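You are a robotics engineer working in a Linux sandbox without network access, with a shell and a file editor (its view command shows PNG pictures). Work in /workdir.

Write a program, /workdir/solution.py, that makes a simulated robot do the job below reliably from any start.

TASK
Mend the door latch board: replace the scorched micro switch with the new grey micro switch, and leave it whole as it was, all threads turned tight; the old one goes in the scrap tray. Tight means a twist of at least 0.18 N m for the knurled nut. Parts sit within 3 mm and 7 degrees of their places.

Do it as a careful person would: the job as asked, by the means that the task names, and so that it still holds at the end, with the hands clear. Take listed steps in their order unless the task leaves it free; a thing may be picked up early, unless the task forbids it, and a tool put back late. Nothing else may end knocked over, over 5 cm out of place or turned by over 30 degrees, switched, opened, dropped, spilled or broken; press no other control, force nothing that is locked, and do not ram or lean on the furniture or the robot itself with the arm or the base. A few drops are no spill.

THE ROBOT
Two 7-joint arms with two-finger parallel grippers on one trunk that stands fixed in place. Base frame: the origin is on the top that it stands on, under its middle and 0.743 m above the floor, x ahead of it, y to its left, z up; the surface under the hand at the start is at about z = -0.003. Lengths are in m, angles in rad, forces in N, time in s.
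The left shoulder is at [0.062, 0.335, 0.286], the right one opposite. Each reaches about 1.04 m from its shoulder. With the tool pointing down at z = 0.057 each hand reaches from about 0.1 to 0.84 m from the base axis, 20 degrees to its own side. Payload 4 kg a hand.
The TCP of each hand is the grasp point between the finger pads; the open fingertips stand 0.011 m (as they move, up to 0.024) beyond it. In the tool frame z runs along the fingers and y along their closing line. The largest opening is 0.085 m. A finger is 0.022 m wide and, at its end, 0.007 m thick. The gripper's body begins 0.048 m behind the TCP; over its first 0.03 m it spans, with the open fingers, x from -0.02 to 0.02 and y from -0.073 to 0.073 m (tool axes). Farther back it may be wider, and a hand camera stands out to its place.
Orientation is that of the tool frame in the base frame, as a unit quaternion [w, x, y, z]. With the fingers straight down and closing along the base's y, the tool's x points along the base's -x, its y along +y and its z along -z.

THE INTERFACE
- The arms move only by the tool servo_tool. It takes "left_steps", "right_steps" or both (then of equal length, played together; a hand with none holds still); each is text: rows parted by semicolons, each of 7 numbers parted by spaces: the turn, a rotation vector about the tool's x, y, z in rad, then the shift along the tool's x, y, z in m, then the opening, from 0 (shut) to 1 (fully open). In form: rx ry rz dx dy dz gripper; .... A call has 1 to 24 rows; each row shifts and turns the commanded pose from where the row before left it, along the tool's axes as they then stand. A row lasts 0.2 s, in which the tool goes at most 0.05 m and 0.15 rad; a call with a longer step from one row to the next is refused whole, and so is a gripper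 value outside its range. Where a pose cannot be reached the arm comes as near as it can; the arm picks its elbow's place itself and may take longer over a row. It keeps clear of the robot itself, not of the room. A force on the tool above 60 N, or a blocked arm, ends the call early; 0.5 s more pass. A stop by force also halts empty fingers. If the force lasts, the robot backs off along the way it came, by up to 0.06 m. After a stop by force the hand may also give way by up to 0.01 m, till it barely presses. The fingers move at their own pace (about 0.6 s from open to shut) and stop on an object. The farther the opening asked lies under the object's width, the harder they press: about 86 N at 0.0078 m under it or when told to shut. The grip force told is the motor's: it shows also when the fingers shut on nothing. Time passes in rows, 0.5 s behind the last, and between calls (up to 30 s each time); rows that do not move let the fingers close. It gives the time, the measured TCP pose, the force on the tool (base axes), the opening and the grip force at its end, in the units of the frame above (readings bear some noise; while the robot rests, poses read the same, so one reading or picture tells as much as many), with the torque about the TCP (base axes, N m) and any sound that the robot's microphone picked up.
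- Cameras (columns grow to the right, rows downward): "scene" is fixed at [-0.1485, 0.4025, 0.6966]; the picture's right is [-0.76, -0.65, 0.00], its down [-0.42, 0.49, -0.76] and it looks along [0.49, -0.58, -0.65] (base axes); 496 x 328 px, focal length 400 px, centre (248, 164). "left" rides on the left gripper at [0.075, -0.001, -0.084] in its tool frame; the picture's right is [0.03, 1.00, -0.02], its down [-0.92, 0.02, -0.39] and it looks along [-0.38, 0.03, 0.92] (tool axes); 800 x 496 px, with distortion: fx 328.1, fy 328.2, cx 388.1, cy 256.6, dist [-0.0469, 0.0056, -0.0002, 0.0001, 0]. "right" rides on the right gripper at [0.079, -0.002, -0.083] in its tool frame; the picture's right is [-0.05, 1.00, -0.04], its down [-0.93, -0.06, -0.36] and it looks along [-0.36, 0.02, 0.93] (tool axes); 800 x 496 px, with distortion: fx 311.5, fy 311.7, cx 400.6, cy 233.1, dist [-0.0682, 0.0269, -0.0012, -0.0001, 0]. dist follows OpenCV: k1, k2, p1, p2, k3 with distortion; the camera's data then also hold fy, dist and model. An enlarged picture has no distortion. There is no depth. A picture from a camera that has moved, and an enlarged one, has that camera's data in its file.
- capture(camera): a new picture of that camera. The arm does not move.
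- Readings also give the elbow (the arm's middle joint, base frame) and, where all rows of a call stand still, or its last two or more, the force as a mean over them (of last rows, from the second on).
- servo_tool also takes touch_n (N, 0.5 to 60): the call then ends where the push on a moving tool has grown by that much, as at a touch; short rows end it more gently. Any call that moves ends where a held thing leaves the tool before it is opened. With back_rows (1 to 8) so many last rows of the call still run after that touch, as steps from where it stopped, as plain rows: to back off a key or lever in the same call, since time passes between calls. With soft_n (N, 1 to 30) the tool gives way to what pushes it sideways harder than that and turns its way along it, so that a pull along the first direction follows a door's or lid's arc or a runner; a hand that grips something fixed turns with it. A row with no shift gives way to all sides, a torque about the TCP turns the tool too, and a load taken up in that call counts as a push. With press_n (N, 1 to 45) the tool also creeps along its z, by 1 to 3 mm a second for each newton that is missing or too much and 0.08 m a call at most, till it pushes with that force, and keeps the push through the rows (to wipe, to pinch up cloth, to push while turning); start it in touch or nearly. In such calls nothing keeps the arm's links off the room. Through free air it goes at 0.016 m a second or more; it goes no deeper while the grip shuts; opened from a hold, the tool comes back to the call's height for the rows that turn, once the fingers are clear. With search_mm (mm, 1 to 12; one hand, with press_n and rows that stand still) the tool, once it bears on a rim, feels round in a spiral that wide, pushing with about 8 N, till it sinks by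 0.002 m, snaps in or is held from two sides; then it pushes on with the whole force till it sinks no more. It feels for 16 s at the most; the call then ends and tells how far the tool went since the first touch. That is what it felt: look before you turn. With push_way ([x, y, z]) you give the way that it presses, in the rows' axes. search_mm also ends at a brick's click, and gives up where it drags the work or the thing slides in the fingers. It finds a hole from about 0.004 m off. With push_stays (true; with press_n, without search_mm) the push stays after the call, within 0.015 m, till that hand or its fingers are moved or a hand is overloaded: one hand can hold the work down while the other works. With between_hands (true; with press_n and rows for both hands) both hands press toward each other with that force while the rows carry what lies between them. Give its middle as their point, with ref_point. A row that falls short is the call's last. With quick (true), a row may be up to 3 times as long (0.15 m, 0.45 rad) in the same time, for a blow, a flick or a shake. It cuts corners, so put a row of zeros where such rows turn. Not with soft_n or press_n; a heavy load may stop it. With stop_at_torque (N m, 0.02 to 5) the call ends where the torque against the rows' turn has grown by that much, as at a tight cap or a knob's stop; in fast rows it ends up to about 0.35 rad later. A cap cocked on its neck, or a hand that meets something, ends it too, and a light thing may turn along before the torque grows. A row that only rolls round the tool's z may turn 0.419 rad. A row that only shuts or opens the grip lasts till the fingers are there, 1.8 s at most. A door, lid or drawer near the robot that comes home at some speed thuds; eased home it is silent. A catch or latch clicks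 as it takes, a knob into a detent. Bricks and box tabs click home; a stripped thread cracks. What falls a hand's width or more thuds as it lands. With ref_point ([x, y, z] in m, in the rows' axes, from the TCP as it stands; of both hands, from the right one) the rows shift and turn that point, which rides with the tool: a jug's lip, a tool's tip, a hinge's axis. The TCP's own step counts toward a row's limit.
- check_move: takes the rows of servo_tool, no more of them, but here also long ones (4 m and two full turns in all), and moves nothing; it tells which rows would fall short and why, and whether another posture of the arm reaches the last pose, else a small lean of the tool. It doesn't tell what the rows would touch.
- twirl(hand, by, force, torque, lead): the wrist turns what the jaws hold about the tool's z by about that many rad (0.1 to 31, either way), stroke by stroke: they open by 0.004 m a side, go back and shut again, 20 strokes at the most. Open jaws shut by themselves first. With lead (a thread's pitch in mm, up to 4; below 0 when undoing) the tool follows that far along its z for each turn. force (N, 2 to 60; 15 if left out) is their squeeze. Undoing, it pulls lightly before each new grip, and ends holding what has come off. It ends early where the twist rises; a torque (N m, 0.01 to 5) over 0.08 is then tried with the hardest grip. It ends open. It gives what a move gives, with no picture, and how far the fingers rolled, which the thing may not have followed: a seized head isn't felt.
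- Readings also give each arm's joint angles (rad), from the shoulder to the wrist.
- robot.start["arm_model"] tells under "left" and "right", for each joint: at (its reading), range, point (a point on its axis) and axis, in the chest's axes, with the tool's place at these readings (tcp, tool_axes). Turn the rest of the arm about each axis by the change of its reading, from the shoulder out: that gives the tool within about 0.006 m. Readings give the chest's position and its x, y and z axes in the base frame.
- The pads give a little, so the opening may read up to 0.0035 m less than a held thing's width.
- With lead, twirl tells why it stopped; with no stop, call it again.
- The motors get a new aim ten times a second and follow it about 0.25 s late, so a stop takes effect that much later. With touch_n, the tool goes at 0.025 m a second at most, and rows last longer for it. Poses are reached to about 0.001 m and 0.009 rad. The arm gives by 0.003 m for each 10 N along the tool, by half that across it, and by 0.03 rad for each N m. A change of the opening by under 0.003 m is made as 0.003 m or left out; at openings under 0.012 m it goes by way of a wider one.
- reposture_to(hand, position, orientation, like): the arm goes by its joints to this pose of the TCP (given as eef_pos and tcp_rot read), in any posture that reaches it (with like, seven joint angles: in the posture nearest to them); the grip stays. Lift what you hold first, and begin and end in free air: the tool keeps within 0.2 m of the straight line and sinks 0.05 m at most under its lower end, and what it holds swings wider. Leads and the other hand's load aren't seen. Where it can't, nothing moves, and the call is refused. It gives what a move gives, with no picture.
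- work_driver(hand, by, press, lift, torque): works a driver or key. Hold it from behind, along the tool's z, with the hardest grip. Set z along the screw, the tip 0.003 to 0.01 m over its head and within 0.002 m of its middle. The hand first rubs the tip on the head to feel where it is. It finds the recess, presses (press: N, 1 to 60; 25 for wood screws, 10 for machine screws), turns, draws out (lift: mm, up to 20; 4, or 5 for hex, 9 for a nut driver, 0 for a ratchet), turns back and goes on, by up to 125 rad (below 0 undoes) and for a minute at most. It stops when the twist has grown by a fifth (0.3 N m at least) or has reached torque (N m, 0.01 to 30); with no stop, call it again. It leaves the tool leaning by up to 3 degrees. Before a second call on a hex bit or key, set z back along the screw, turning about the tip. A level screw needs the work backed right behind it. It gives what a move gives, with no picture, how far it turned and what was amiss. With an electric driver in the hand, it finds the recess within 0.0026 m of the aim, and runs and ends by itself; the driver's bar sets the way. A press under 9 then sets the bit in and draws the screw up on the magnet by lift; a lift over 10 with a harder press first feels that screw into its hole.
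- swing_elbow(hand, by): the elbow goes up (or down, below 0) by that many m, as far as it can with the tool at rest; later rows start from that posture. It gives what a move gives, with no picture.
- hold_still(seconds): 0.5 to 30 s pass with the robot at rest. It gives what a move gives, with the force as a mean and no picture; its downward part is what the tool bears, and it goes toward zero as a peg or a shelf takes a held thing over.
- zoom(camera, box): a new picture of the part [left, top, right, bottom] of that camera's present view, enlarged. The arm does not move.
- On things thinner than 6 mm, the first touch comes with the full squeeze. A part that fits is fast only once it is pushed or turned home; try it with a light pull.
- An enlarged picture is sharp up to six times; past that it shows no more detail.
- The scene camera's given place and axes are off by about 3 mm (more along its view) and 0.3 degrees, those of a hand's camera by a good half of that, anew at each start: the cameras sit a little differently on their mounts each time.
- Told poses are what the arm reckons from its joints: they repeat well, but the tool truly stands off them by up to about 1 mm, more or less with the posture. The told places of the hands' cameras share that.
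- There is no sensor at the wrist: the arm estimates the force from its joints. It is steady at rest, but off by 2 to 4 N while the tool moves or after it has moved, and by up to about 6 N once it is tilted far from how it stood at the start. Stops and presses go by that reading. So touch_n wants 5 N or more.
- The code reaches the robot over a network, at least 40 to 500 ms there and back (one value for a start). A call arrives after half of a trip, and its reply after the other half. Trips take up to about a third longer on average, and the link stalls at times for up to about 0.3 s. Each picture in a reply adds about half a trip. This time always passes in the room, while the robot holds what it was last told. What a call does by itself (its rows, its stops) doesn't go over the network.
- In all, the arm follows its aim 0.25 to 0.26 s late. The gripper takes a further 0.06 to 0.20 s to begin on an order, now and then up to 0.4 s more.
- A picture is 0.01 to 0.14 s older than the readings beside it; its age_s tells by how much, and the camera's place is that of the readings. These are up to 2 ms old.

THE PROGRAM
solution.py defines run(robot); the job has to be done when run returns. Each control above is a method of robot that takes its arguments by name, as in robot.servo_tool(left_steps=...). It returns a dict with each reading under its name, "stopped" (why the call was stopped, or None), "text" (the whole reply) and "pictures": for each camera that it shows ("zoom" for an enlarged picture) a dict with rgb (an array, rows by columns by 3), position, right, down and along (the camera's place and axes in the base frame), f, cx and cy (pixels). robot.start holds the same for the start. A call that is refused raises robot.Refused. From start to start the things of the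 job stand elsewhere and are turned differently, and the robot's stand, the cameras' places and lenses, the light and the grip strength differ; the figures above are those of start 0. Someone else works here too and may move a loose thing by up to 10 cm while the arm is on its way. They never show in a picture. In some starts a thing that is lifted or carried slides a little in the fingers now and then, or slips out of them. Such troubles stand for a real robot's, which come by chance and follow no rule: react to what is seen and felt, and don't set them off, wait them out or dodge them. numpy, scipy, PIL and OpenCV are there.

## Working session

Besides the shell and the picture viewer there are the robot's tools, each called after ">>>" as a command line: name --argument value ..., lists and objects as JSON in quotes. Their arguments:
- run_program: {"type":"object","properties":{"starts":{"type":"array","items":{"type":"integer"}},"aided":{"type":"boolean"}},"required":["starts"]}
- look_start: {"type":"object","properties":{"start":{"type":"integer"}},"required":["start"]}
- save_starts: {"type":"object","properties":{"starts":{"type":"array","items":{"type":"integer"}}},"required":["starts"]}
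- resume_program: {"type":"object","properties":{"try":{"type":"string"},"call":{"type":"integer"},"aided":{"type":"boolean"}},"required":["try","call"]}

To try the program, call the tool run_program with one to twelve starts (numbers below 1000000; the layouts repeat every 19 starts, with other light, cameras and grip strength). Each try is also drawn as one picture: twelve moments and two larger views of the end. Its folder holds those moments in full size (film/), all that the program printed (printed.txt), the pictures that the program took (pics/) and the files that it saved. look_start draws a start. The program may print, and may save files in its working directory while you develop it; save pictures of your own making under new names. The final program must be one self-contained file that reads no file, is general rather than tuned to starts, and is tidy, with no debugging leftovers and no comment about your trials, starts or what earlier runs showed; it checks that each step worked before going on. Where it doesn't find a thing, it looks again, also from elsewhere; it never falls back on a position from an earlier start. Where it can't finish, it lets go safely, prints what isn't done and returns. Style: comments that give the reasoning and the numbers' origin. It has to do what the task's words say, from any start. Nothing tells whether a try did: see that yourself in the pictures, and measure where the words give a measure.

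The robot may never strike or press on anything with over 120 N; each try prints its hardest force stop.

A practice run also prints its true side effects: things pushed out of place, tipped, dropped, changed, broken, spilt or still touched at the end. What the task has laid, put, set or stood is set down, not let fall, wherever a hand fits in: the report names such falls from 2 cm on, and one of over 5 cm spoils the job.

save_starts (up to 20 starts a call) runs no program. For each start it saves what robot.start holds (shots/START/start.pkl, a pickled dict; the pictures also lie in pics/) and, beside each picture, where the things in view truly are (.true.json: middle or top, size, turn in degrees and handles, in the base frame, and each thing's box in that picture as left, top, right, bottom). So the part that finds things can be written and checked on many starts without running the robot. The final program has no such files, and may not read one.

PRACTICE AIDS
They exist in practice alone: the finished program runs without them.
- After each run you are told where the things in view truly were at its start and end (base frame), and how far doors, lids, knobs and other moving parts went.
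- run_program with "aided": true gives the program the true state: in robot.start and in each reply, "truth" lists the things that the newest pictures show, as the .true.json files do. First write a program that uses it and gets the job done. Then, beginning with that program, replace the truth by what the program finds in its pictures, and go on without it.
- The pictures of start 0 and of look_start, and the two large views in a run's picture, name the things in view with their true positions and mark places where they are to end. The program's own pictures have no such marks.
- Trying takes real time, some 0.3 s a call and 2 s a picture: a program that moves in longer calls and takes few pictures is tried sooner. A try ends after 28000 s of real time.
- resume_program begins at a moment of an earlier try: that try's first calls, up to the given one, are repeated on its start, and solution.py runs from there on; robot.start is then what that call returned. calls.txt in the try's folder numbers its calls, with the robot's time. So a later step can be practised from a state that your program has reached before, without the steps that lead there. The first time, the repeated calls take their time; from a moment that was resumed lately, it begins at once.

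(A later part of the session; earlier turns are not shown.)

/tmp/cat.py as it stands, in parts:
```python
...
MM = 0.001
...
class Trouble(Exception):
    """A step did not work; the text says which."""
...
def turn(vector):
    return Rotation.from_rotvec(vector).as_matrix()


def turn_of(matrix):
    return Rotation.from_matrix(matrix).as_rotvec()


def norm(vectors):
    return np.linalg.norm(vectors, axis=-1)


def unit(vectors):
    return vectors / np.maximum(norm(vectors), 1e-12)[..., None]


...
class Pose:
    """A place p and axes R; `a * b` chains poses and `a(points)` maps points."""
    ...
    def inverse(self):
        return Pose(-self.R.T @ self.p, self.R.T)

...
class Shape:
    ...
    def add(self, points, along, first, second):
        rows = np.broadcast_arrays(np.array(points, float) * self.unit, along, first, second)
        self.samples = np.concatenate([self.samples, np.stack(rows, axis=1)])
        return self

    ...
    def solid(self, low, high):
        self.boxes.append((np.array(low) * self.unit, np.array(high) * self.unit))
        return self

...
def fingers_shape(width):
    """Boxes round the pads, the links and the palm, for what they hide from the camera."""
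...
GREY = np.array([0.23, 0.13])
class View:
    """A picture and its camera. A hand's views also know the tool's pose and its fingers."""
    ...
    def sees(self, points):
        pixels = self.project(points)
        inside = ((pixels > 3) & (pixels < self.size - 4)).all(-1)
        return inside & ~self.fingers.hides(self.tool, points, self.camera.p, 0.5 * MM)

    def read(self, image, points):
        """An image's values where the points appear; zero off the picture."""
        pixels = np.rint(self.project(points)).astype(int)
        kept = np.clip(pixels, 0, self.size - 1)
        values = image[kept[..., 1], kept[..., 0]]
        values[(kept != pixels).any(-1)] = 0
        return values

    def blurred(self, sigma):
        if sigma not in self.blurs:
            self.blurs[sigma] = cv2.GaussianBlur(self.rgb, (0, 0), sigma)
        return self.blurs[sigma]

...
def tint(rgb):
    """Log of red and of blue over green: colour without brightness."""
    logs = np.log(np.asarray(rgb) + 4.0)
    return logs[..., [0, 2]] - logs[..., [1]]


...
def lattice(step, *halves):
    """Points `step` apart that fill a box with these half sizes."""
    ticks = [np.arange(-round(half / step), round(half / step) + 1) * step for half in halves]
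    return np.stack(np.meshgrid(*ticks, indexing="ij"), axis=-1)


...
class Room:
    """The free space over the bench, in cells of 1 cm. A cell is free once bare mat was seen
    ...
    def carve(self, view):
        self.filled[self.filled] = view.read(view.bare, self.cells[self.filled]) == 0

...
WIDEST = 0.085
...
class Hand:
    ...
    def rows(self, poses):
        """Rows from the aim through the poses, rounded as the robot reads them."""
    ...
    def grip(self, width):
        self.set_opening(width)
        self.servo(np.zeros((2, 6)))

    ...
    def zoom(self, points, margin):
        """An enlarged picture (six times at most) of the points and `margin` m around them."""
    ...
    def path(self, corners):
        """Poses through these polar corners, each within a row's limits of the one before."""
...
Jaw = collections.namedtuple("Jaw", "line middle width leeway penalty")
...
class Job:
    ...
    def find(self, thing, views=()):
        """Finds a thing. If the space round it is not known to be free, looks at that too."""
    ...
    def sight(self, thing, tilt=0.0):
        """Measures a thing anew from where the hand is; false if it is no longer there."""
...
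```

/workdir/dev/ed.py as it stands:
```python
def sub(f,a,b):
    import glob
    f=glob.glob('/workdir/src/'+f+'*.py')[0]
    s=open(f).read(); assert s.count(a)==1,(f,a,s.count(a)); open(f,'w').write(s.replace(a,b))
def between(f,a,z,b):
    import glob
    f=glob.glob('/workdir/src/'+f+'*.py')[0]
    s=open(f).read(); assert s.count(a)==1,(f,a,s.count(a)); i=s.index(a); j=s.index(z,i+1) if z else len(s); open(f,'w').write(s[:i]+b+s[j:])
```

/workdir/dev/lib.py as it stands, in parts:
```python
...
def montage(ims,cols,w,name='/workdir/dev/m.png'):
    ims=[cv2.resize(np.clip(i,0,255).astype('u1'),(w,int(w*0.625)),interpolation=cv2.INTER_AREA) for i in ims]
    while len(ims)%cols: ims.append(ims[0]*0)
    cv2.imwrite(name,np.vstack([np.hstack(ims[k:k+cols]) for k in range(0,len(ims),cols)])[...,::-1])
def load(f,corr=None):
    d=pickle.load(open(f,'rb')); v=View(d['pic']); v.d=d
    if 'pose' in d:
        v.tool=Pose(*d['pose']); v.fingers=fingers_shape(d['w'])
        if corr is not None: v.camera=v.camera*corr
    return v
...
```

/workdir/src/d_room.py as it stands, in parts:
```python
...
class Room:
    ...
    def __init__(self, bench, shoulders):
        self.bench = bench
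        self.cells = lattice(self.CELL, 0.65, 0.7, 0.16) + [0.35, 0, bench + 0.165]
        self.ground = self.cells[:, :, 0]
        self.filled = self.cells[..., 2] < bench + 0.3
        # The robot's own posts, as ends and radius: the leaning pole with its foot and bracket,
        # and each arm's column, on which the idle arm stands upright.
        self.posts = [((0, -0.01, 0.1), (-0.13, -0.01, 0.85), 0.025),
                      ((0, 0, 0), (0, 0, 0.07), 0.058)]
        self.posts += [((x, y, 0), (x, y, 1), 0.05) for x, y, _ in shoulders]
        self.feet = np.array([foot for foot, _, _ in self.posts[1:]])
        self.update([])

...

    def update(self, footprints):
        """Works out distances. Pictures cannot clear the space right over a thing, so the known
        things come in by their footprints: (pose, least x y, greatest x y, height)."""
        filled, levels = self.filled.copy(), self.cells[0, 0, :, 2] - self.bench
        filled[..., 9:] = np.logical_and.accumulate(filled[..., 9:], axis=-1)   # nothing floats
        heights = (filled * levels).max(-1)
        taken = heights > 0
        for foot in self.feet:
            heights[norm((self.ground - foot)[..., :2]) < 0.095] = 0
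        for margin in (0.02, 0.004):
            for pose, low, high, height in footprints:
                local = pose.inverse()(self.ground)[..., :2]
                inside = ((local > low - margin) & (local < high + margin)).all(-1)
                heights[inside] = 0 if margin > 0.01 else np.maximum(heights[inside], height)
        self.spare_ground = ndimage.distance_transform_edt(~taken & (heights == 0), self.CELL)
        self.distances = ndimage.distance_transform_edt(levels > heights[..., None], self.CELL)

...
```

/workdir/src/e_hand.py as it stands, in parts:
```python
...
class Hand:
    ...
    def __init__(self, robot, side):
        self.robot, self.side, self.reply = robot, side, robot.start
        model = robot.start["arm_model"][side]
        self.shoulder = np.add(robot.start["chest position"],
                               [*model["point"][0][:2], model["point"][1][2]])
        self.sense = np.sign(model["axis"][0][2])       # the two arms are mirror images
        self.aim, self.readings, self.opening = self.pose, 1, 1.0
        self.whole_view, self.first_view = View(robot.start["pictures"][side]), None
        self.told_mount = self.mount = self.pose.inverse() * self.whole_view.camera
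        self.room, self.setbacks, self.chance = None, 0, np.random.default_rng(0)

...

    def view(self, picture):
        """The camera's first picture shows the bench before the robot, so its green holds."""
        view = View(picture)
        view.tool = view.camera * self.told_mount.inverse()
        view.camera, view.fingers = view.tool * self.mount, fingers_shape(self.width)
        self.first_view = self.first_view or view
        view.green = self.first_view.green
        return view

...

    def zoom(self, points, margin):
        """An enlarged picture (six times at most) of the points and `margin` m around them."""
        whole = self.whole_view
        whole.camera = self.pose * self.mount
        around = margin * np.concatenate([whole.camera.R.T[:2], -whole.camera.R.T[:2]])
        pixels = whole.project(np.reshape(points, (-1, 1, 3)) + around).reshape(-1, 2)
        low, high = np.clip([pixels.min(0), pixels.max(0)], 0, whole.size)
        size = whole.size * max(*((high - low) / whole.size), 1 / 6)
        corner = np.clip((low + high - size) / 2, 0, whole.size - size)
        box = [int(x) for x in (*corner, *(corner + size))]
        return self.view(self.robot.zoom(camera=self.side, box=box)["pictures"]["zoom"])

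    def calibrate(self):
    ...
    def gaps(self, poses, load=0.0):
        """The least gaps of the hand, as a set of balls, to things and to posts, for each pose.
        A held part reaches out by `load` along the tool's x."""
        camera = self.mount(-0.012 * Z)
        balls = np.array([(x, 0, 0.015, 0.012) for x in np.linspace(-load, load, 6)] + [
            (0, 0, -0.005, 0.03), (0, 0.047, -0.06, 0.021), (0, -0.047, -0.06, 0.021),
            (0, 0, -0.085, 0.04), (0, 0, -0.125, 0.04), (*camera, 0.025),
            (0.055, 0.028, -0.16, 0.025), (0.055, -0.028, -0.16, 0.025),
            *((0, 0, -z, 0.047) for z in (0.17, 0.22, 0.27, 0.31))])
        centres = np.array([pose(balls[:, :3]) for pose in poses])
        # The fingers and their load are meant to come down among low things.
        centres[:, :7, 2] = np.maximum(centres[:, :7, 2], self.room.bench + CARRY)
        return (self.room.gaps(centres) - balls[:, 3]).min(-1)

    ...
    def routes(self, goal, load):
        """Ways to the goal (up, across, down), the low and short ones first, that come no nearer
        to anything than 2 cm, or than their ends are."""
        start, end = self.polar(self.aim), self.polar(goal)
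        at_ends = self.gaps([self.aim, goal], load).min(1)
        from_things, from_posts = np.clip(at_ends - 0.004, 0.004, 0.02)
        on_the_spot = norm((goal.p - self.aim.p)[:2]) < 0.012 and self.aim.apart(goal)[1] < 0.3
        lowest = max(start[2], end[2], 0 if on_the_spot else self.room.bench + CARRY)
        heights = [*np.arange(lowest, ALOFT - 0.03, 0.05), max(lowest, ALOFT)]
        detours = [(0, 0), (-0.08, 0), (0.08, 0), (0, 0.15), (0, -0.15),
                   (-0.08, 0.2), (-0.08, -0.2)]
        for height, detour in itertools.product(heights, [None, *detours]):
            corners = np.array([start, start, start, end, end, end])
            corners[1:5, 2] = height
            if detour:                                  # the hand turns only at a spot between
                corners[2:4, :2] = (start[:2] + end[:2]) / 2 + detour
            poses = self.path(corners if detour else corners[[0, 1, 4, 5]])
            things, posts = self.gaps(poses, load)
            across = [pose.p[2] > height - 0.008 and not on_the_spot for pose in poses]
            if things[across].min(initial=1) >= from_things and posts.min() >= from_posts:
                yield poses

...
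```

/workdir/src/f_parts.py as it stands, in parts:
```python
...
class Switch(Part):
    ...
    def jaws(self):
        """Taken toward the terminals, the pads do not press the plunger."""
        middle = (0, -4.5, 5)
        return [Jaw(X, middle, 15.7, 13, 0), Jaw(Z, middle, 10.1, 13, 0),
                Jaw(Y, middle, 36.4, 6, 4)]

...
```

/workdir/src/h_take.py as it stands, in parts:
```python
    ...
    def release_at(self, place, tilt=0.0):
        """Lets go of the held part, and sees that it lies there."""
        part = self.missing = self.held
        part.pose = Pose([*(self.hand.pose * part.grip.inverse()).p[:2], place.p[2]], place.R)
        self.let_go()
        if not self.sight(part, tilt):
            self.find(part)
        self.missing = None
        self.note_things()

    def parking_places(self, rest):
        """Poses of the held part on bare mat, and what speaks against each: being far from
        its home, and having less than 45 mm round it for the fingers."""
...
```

View /workdir/dev/m.png

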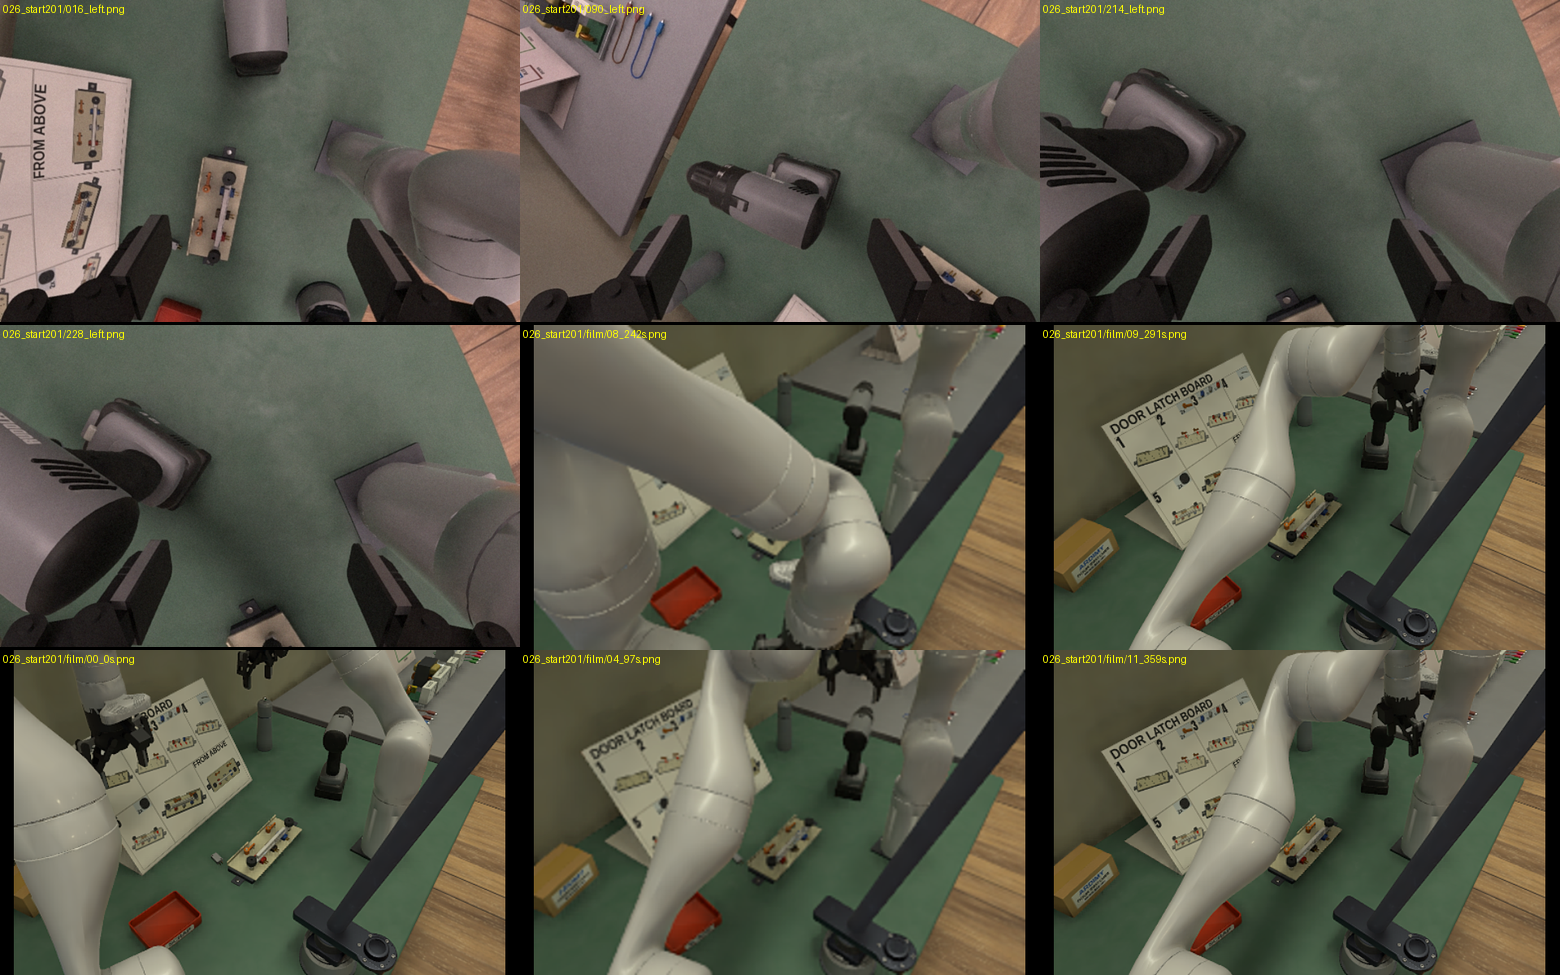

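```bash
cd /workdir && cat > /tmp/t7.py <<'E'
exec(open('dev/lib.py').read())
import os
ims=[]
def getv(f):
    j=f[:-4]+'.json'
    if not os.path.exists(j): j=os.path.dirname(f)+'/000_'+f.split('_')[-1][:-4]+'.json'
    d=json.load(open(j)); d=d.get('camera',d) if isinstance(d.get('camera'),dict) else d
    d['rgb']=cv2.imread(f)[...,::-1]; return View(d)
mount=Pose([0.075,-0.001,-0.084],turn(turn_of(np.column_stack([[0.03,1,-0.02],[-0.92,0.02,-0.39],[-0.38,0.03,0.92]]))))
for s in sys.argv[1:]:
    R='runs/026_start%s/pics/'%s
    room=Room(-0.003,[np.array([0.062,0.335,0.286]),np.array([0.062,-0.335,0.286])])
    room.carve(getv(R+'008_scene.png')); g=None
    for f in sorted(glob.glob(R+'*_left.png'))[1:11]:
        v=getv(f); v.tool=v.camera*mount.inverse(); v.fingers=fingers_shape(0.085)
        if g is None: g=v.green
        v.green=g; room.carve(v)
    levels=room.cells[0,0,:,2]-room.bench
    a=room.filled.copy(); a[...,9:]=np.logical_and.accumulate(a[...,9:],axis=-1)
    top=np.nonzero(levels<0.3)[0][-1]
    f=room.filled[...,:top+1]; air=np.logical_and.accumulate(f[...,::-1],axis=-1)[...,::-1]
    b=a.copy(); b[...,:top+1]|=ndimage.binary_opening(f&~air,np.ones((3,3,3)))
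    ims.append(cv2.imread(R+'008_scene.png')[...,::-1])
    for x in (a,b):
        h=(x*levels).max(-1)[20:110][::-1,::-1]
        ims.append(cv2.resize(cv2.applyColorMap((h/0.3*255).astype('u1'),cv2.COLORMAP_JET)[...,::-1],None,fx=6,fy=6,interpolation=0))
montage(ims,6,290)
E
python3 /tmp/t7.py 200 201 202 203 204 205 206 207 208 209
```

```text
[ WARN:0@3.382] global loadsave.cpp:275 findDecoder imread_('runs/026_start204/pics/008_scene.png'): can't open/read file: check file path/integrity
Traceback (most recent call last):
  File "/tmp/t7.py", line 13, in <module>
    room.carve(getv(R+'008_scene.png')); g=None
               ~~~~^^^^^^^^^^^^^^^^^^^
  File "/tmp/t7.py", line 8, in getv
    d['rgb']=cv2.imread(f)[...,::-1]; return View(d)
             ~~~~~~~~~~~~~^^^^^^^^^^
TypeError: 'NoneType' object is not subscriptable
```

View /workdir/dev/m.png

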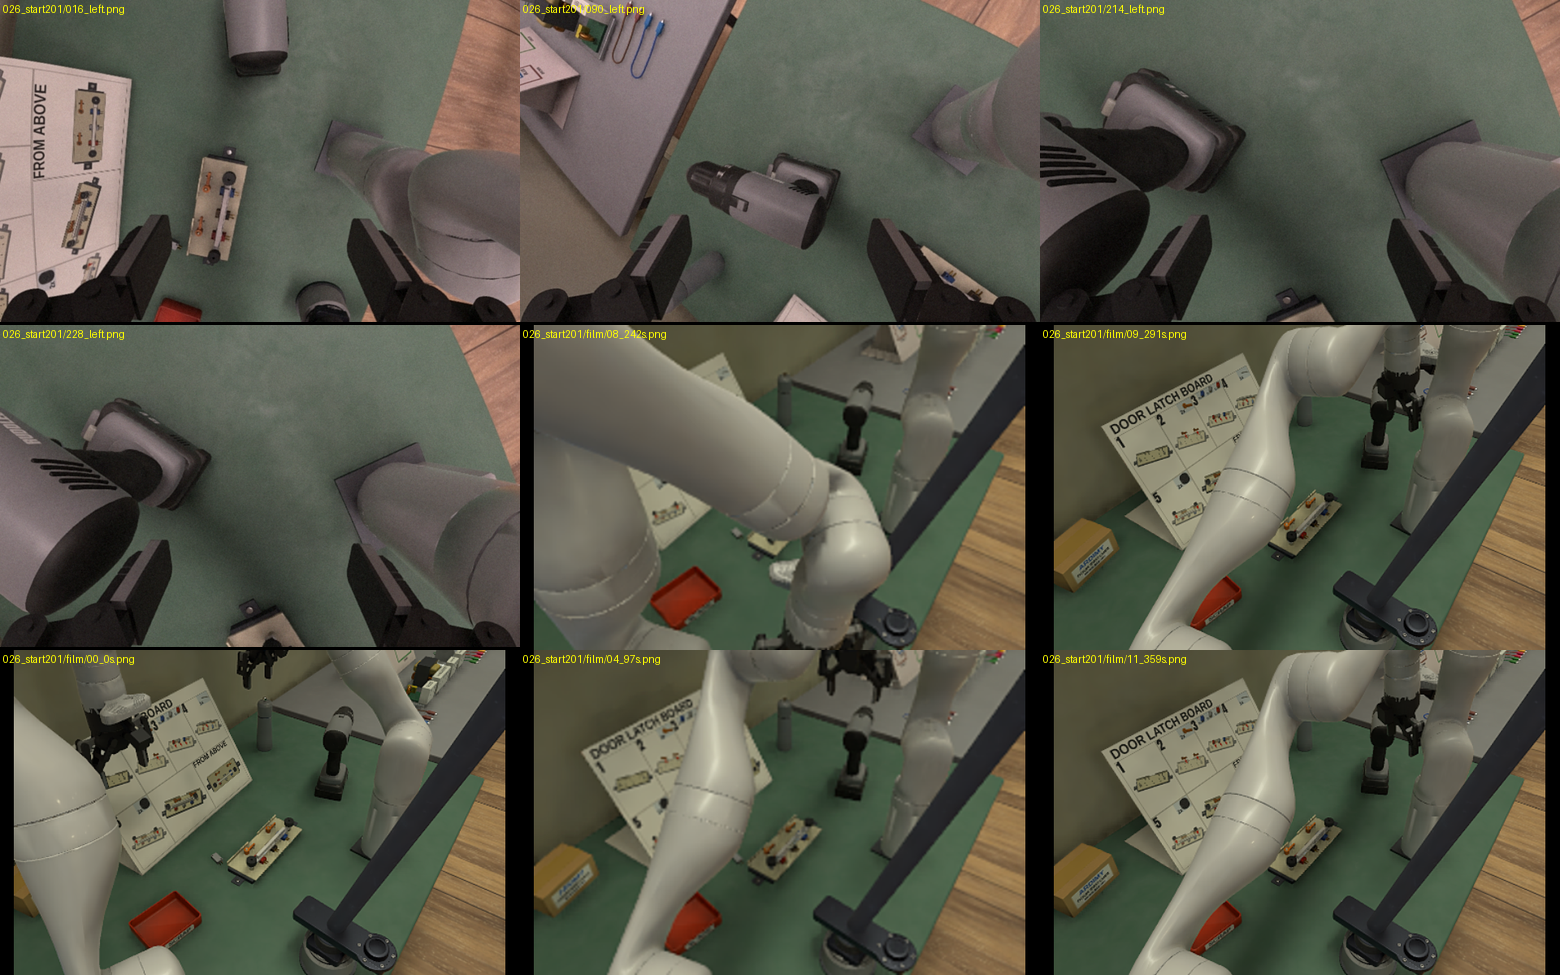

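```bash
cd /workdir && sed -i "s#R+'008_scene.png'#sorted(glob.glob(R+'*_scene.png'))[1]#g" /tmp/t7.py && python3 /tmp/t7.py 200 201 202 203 204 205 206 207 208 209 && echo ok
```

```text
ok
```

View /workdir/dev/m.png

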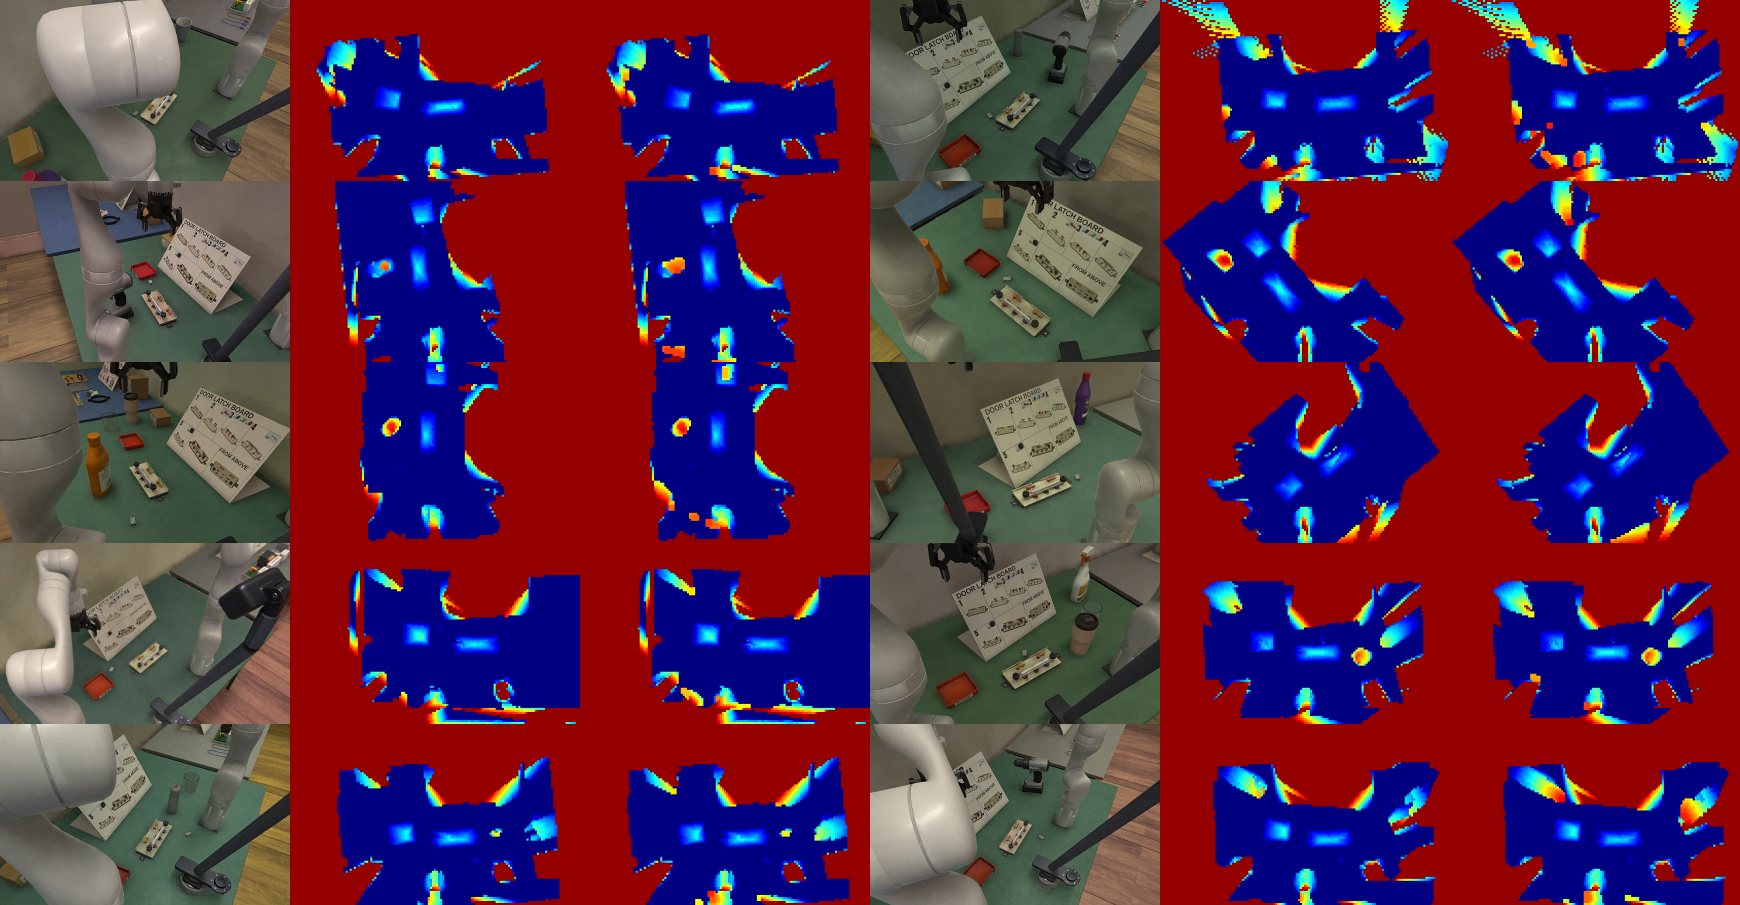

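```bash
cd /workdir && cat > /tmp/t8.py <<'E'
exec(open('/tmp/t7.py').read().split('for s in')[0])
fs=[sorted(glob.glob(r+'/pics/*_scene.png')) for r in sorted(glob.glob('runs/0*_start*'))]
seen=set(); rows=[]
for f in fs[::-1]:
    if len(f)<2: continue
    s=f[1].split('/')[1].split('start')[1]
    if s in seen: continue
    seen.add(s); v=getv(f[1])
    bench = lattice(5 * MM, 0.2, 0.3, 0).reshape(-1, 3) + 0.25 * X
    t = tint(v.read(v.blurred(1), bench[v.sees(bench)])); o=np.argsort(t.sum(1))
    g=[np.median(t[o[:len(t)//k]],0)@unit(GREY) for k in (2,3,5,10)]
    col=np.array([[0.062,-0.335,z] for z in np.linspace(0.1,0.4,30)]); col=col[v.sees(col)]
    a=np.median(tint(v.read(v.blurred(1),col)),0)@unit(GREY)
    rows.append((a-g[0],s,np.array(g)-g[0],v))
rows.sort(key=lambda r:r[0])
print(len(rows),np.round([r[0] for r in rows],2))
for r in rows[:9]:
    print(r[1],round(r[0],3),r[2]); v=r[3]
    im=(255*(v.rgb/255)**0.7); im[v.bare>0]=im[v.bare>0]*0.7+[70,0,70]
    im=im.astype('u1').copy(); cv2.putText(im,r[1],(5,30),0,1,(255,255,0),2); ims.append(im)
montage(ims,3,440)
E
python3 /tmp/t8.py
```

```text
52 [0.27  nan 0.2  0.23 0.23 0.23 0.24 0.24 0.26 0.26 0.26 0.27 0.27 0.27 0.27 0.28 0.28 0.28 0.29 0.29 0.29 0.29 0.3  0.3  0.3  0.31 0.32 0.34 0.34 0.34 0.38
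  nan  nan 0.31 0.33 0.33 0.34 0.34 0.35 0.35 0.36 0.38 0.38 0.4   nan 0.39 0.39 0.41 0.42 0.45 0.45  nan]
206 0.272 [ 0.     -0.0056 -0.0114 -0.0171]
204 nan [ 0.     -0.008  -0.0166 -0.0259]
90 0.203 [ 0.     -0.0226 -0.0358 -0.0484]
103 0.227 [ 0.     -0.0063 -0.0123 -0.018 ]
114 0.232 [ 0.     -0.014  -0.0245 -0.0355]
82 0.235 [ 0.     -0.007  -0.0137 -0.0212]
115 0.241 [ 0.     -0.0077 -0.0153 -0.0241]
95 0.243 [ 0.     -0.0087 -0.0177 -0.0266]
88 0.259 [ 0.     -0.0079 -0.0147 -0.0221]
numpy/_core/fromnumeric.py:3860: RuntimeWarning: Mean of empty slice.
  return _methods._mean(a, axis=axis, dtype=dtype,
numpy/_core/_methods.py:136: RuntimeWarning: invalid value encountered in divide
  ret = um.true_divide(
```

View /workdir/dev/m.png

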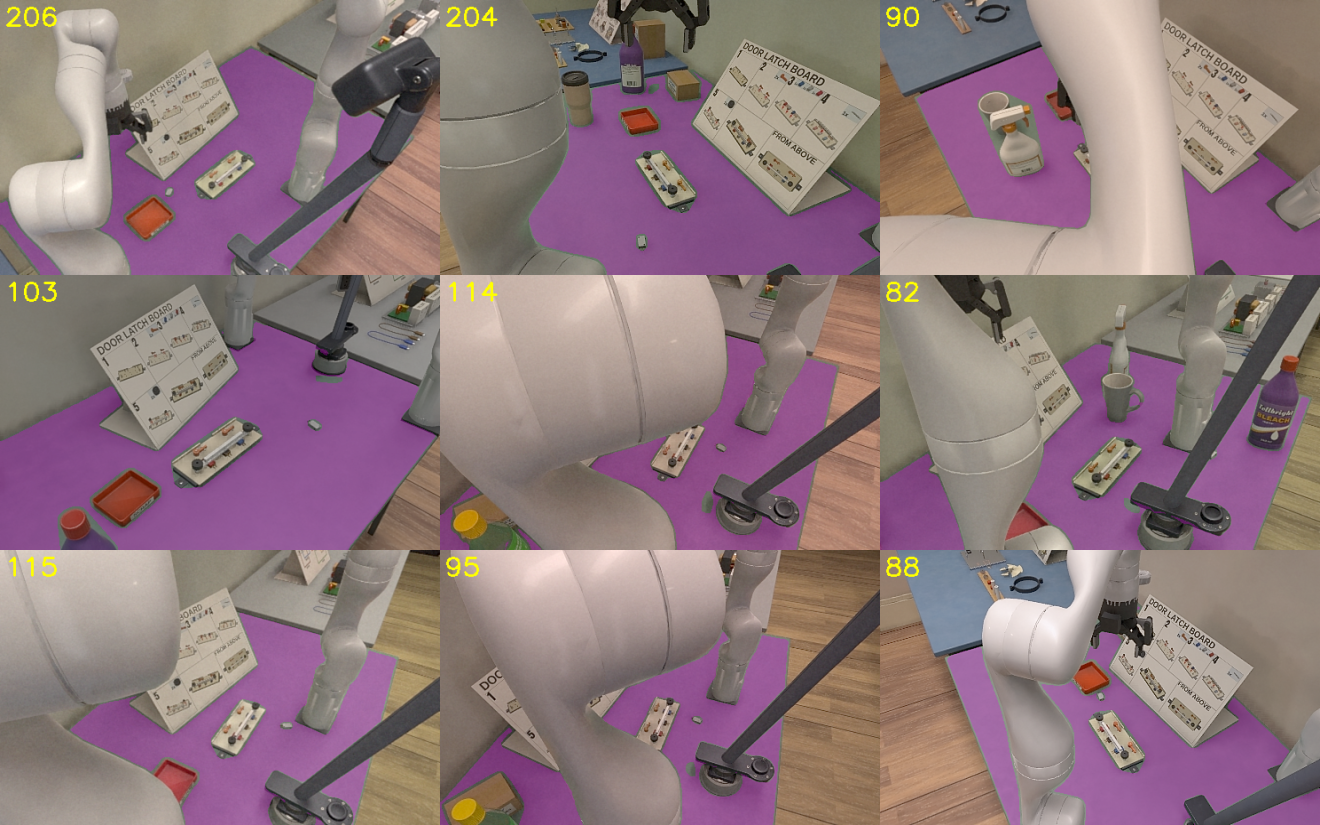

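```bash
cd /workdir && cat > /tmp/t9.py <<'E'
exec(open('/tmp/t7.py').read().split('for s in')[0])
R='runs/026_start201/pics/'; g=None
for f in [R+'008_scene.png']+sorted(glob.glob(R+'*_left.png'))[1:9]:
    v=getv(f)
    if 'left' in f:
        v.tool=v.camera*mount.inverse(); v.fingers=fingers_shape(0.085)
        if g is None: g=v.green
        v.green=g
    im=(255*(v.rgb/255)**0.7); im[v.bare>0]=im[v.bare>0]*0.7+[70,0,70]
    im=im.astype('u1').copy(); cv2.putText(im,f[-13:],(5,30),0,1,(255,255,0),2); ims.append(im)
montage(ims,3,500)
E
python3 /tmp/t9.py
```

```text
(no output)
```

View /workdir/dev/m.png

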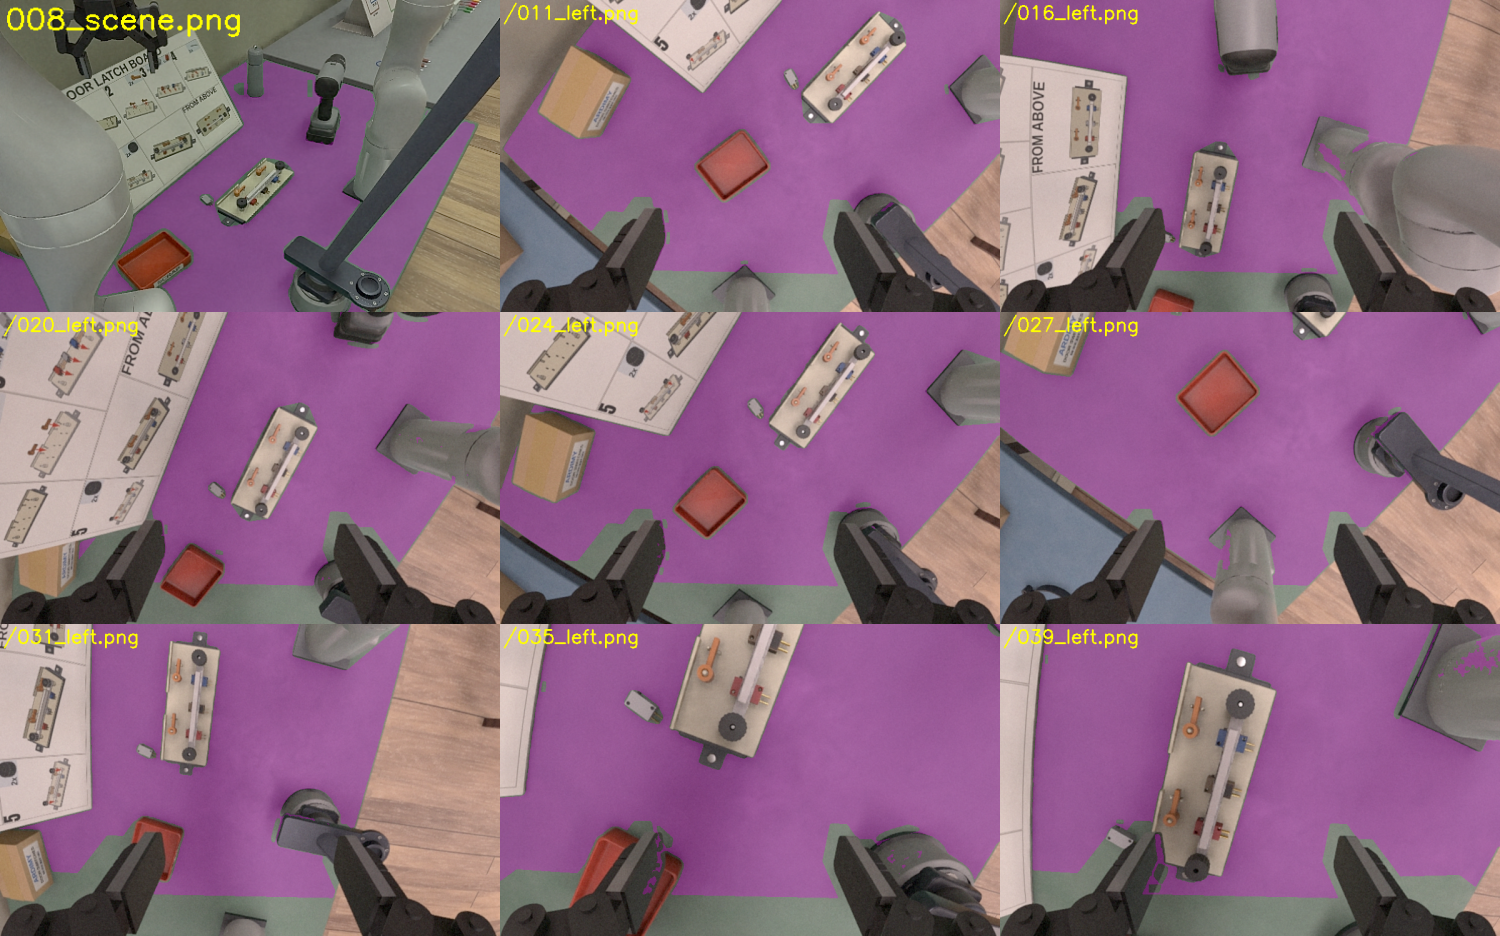

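```bash
cd /workdir && cat > /tmp/t9.py <<'E'
exec(open('/tmp/t7.py').read().split('for s in')[0])
R='runs/026_start201/pics/'; g=None
room=Room(-0.003,[np.array([0.062,0.335,0.286]),np.array([0.062,-0.335,0.286])])
c=room.cells; far=c[(c[...,0]>0.65)&(c[...,1]>0.45)]; drill=c[norm(c-[0.28,-0.45,0.19])<0.025]
for f in [R+'008_scene.png']+sorted(glob.glob(R+'*_left.png'))[1:34]:
    v=getv(f)
    if 'left' in f:
        v.tool=v.camera*mount.inverse(); v.fingers=fingers_shape(0.085)
        if g is None: g=v.green
        v.green=g
    a,b=v.read(v.bare,far).sum(),v.read(v.bare,drill).sum()
    if a or b or not os.path.exists(f[:-4]+'.json'): print(f[-13:],a,b,len(drill),os.path.exists(f[:-4]+'.json'),v.camera.p)
E
python3 /tmp/t9.py
```

```text
/011_left.png 4 0 69 True [0.3427 0.0643 0.481 ]
/024_left.png 142 0 69 True [ 0.3597 -0.0447  0.4571]
/027_left.png 306 0 69 True [0.2452 0.1274 0.457 ]
/044_left.png 46 0 69 True [0.3    0.1481 0.312 ]
/049_left.png 77 0 69 True [ 0.3476 -0.0523  0.3009]
/072_left.png 181 0 69 True [ 0.3545 -0.0457  0.4526]
/075_left.png 262 0 69 True [0.2393 0.1261 0.453 ]
/152_left.png 4 0 69 True [ 0.3532 -0.0455  0.2537]
```

```bash
cd /workdir && rm -rf src_ctx6 && cp -r src src_ctx6 && cat > /tmp/e1.py <<'E'
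exec(open('/workdir/dev/ed.py').read())
# --- colour
between('e_hand','    def view(self, picture):','    def zoom(self, points, margin):','''    def view(self, reply, kind):
        """Whole and enlarged pictures each have a colour cast of their own. The first of each
        kind shows the bench before the robot, so its green holds for the others."""
        view = View(reply["pictures"][kind])
        view.tool = view.camera * self.told_mount.inverse()
        view.camera, view.fingers = view.tool * self.mount, fingers_shape(self.width)
        view.green = self.first_views.setdefault(kind, view).green
        return view

    def capture(self):
        if not self.first_views:
            self.enlarge([0, 0, *self.whole_view.size])
        return self.view(self.robot.capture(camera=self.side), self.side)

    def enlarge(self, box):
        return self.view(self.robot.zoom(camera=self.side, box=[int(x) for x in box]), "zoom")

''')
sub('e_hand','''        box = [int(x) for x in (*corner, *(corner + size))]
        return self.view(self.robot.zoom(camera=self.side, box=box)["pictures"]["zoom"])
''','''        return self.enlarge([*corner, *(corner + size)])
''')
sub('e_hand','self.whole_view, self.first_view = View(robot.start["pictures"][side]), None','self.whole_view, self.first_views = View(robot.start["pictures"][side]), {}')
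# --- overhangs
sub('d_room','''        filled, levels = self.filled.copy(), self.cells[0, 0, :, 2] - self.bench
        filled[..., 9:] = np.logical_and.accumulate(filled[..., 9:], axis=-1)   # nothing floats
        heights = (filled * levels).max(-1)
''','''        levels = self.cells[0, 0, :, 2] - self.bench
        heights = (self.solid() * levels).max(-1)
''')
sub('d_room','''    def update(self, footprints):''','''    def solid(self):
        """Filled cells that float, from 9 cm up, are just air that no picture has crossed. But a
        thick patch of them, with free air above, that sticks out of a thing (by up to 10 cm)
        is an overhang such as a drill's head."""
        standing = self.filled.copy()
        standing[..., 9:] = np.logical_and.accumulate(standing[..., 9:], axis=-1)
        unseen = np.logical_and.accumulate((self.filled | self.sky)[..., ::-1], axis=-1)[..., ::-1]
        thick = ndimage.binary_opening(self.filled & ~unseen, np.ones((3, 3, 3)))
        return ndimage.binary_dilation(standing, iterations=10, mask=thick)

    def update(self, footprints):''')
sub('d_room','''        self.filled = self.cells[..., 2] < bench + 0.3
''','''        self.sky = self.cells[..., 2] > bench + 0.3
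        self.filled = ~self.sky
''')
# --- open fingers
sub('e_hand','''        camera = self.mount(-0.012 * Z)
        balls = np.array([(x, 0, 0.015, 0.012) for x in np.linspace(-load, load, 6)] + [
            (0, 0, -0.005, 0.03), (0, 0.047, -0.06, 0.021), (0, -0.047, -0.06, 0.021),
''','''        camera, finger = self.mount(-0.012 * Z), self.opening * WIDEST / 2
        balls = np.array([(x, 0, 0.015, 0.012) for x in np.linspace(-load, load, 6)] + [
            (0, finger, -0.012, 0.022), (0, -finger, -0.012, 0.022), (0, 0, -0.005, 0.03),
            (0, 0.047, -0.06, 0.021), (0, -0.047, -0.06, 0.021),
''')
sub('e_hand','centres[:, :7, 2] = np.maximum(centres[:, :7, 2]','centres[:, :9, 2] = np.maximum(centres[:, :9, 2]')
# --- escape
sub('e_hand','''        to anything than 2 cm, or than their ends are."""''','''        to anything than 2 cm, or than their ends are. After setbacks the hand may be boxed in,
        so the posts are left more and more to the robot's own check."""''')
sub('e_hand','''        from_things, from_posts = np.clip(at_ends - 0.004, 0.004, 0.02)
''','''        from_things, from_posts = np.clip(at_ends - 0.004, 0.004, 0.02) - [0, 0.005 * self.setbacks]
''')
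# --- plunger, clinging
sub('f_parts','''        """Taken toward the terminals, the pads do not press the plunger."""
        middle = (0, -4.5, 5)''','''        """Taken toward the terminals, the pads (22 mm wide) stay 2 mm or more off the plunger."""
        middle = (0, -7, 5)''')
sub('f_parts','Jaw(Y, middle, 36.4, 6, 4)','Jaw(Y, (0, -4.4, 5), 36.4, 6, 4)')
sub('h_take','''        """Lets go of the held part, and sees that it lies there."""''','''        """Lets go of the held part, and sees that it lies there. If it does not, it may cling to
        a pad; the fingers then catch it before the hand moves on."""''')
sub('h_take','''        if not self.sight(part, tilt):
            self.find(part)
''','''        if not self.sight(part, tilt):
            self.hand.grip(0)
            if self.hand.width > 2 * MM:
                self.held = part
                raise Trouble(f"the {part.name} clung to a finger")
            self.find(part)
''')
E
python3 /tmp/e1.py; grep -n "held thing\|lost the\|SETBACK" runs/02[7-9]_start204/log.txt | head -20; ls -d runs/02[6-9]* | tr '\n' ' '
```

```text
382:387 t625 servo l 11 0.22  [372.2 43.5 66.6] F [-0.2 -0.1 1.3] Tz -0.04 w 0.0179 0.0 q3,7 [-0.97 1.09] el [0.37 0.3 0.57] ['stopped in row 11 (left hand): the held thing left the tool; the commanded pose is now the measured one']
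383:    SETBACK Trouble('stopped in row 11 (left hand): the held thing left the tool; the commanded pose is now the measured one') attempt><lambda>>tighten>stroke>swing
404:410 t664 servo l 11 0.22  [372.5 44.4 66.8] F [-1.4 0.2 0.7] Tz -0.12 w 0.0179 0.0 q3,7 [-0.98 1.08] el [0.37 0.3 0.56] ['stopped in row 11 (left hand): the held thing left the tool; the commanded pose is now the measured one']
405:    SETBACK Trouble('stopped in row 11 (left hand): the held thing left the tool; the commanded pose is now the measured one') attempt><lambda>>tighten>stroke>swing
426:433 t702 servo l 11 0.22  [372.7 44.6 66.8] F [0.7 0.1 0.3] Tz -0.17 w 0.0179 0.1 q3,7 [-0.95 1.11] el [0.37 0.29 0.57] ['stopped in row 11 (left hand): the held thing left the tool; the commanded pose is now the measured one']
427:    SETBACK Trouble('stopped in row 11 (left hand): the held thing left the tool; the commanded pose is now the measured one') attempt><lambda>>tighten>stroke>swing
448:456 t741 servo l 11 0.22  [372.3 44.2 66.8] F [0.2 0.8 1.3] Tz -0.18 w 0.0179 0.1 q3,7 [-0.95 1.1] el [0.37 0.29 0.57] ['stopped in row 11 (left hand): the held thing left the tool; the commanded pose is now the measured one']
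449:    SETBACK Trouble('stopped in row 11 (left hand): the held thing left the tool; the commanded pose is now the measured one') attempt><lambda>>tighten>stroke>swing
475:484 t790 servo l 11 0.22  [372.9 44.4 67] F [0.2 0.4 -0.2] Tz -0.26 w 0.0179 0.1 q3,7 [-0.96 1.09] el [0.37 0.3 0.57] ['stopped in row 11 (left hand): the held thing left the tool; the commanded pose is now the measured one']
476:    SETBACK Trouble('stopped in row 11 (left hand): the held thing left the tool; the commanded pose is now the measured one') attempt><lambda>>tighten>stroke>swing
493:    SETBACK Trouble('the fingers lost the second nut') attempt><lambda>>tighten>stroke
494:503 t816 servo l 3 0.22  [373.4 45 66.9] F [-0.5 -0.2 -1.7] Tz -0.14 w 0.0189 0.0 q3,7 [-0.85 1.18] el [0.35 0.28 0.58] ['stopped in row 1 (left hand): the held thing left the tool; the commanded pose is now the measured one']
535:    SETBACK Trouble('the fingers lost the second nut') attempt><lambda>>tighten>stroke
536:546 t896 servo l 3 0.22  [371.8 45.2 63.4] F [-0.7 1 0.9] Tz 0.08 w 0.0227 11.3 q3,7 [-0.89 1.12] el [0.36 0.28 0.58] ['stopped in row 2 (left hand): the held thing left the tool; the commanded pose is now the measured one']
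551:563 t924 servo l 24 0.22  [372.9 46.8 64.6] F [1.2 -1 0.5] Tz -0.22 w 0.022 16.4 q3,7 [0.86 -0.78] el [0.16 0.06 0.59] ['stopped in row 4 (left hand): the held thing left the tool; the commanded pose is now the measured one']
552:    SETBACK Trouble('stopped in row 4 (left hand): the held thing left the tool; the commanded pose is now the measured one') attempt><lambda>>tighten>stroke>swing
573:586 t962 servo l 11 0.22  [372.6 44.1 67] F [-1.3 0.2 -0.3] Tz -0.13 w 0.0175 0.0 q3,7 [-0.92 1.12] el [0.37 0.29 0.57] ['stopped in row 11 (left hand): the held thing left the tool; the commanded pose is now the measured one']
574:    SETBACK Trouble('stopped in row 11 (left hand): the held thing left the tool; the commanded pose is now the measured one') attempt><lambda>>tighten>stroke>swing
runs/026_start200 runs/026_start201 runs/026_start202 runs/026_start203 runs/026_start204 runs/026_start205 runs/026_start206 runs/026_start207 runs/026_start208 runs/026_start209 runs/027_start201 runs/027_start204 runs/027_start206 
```

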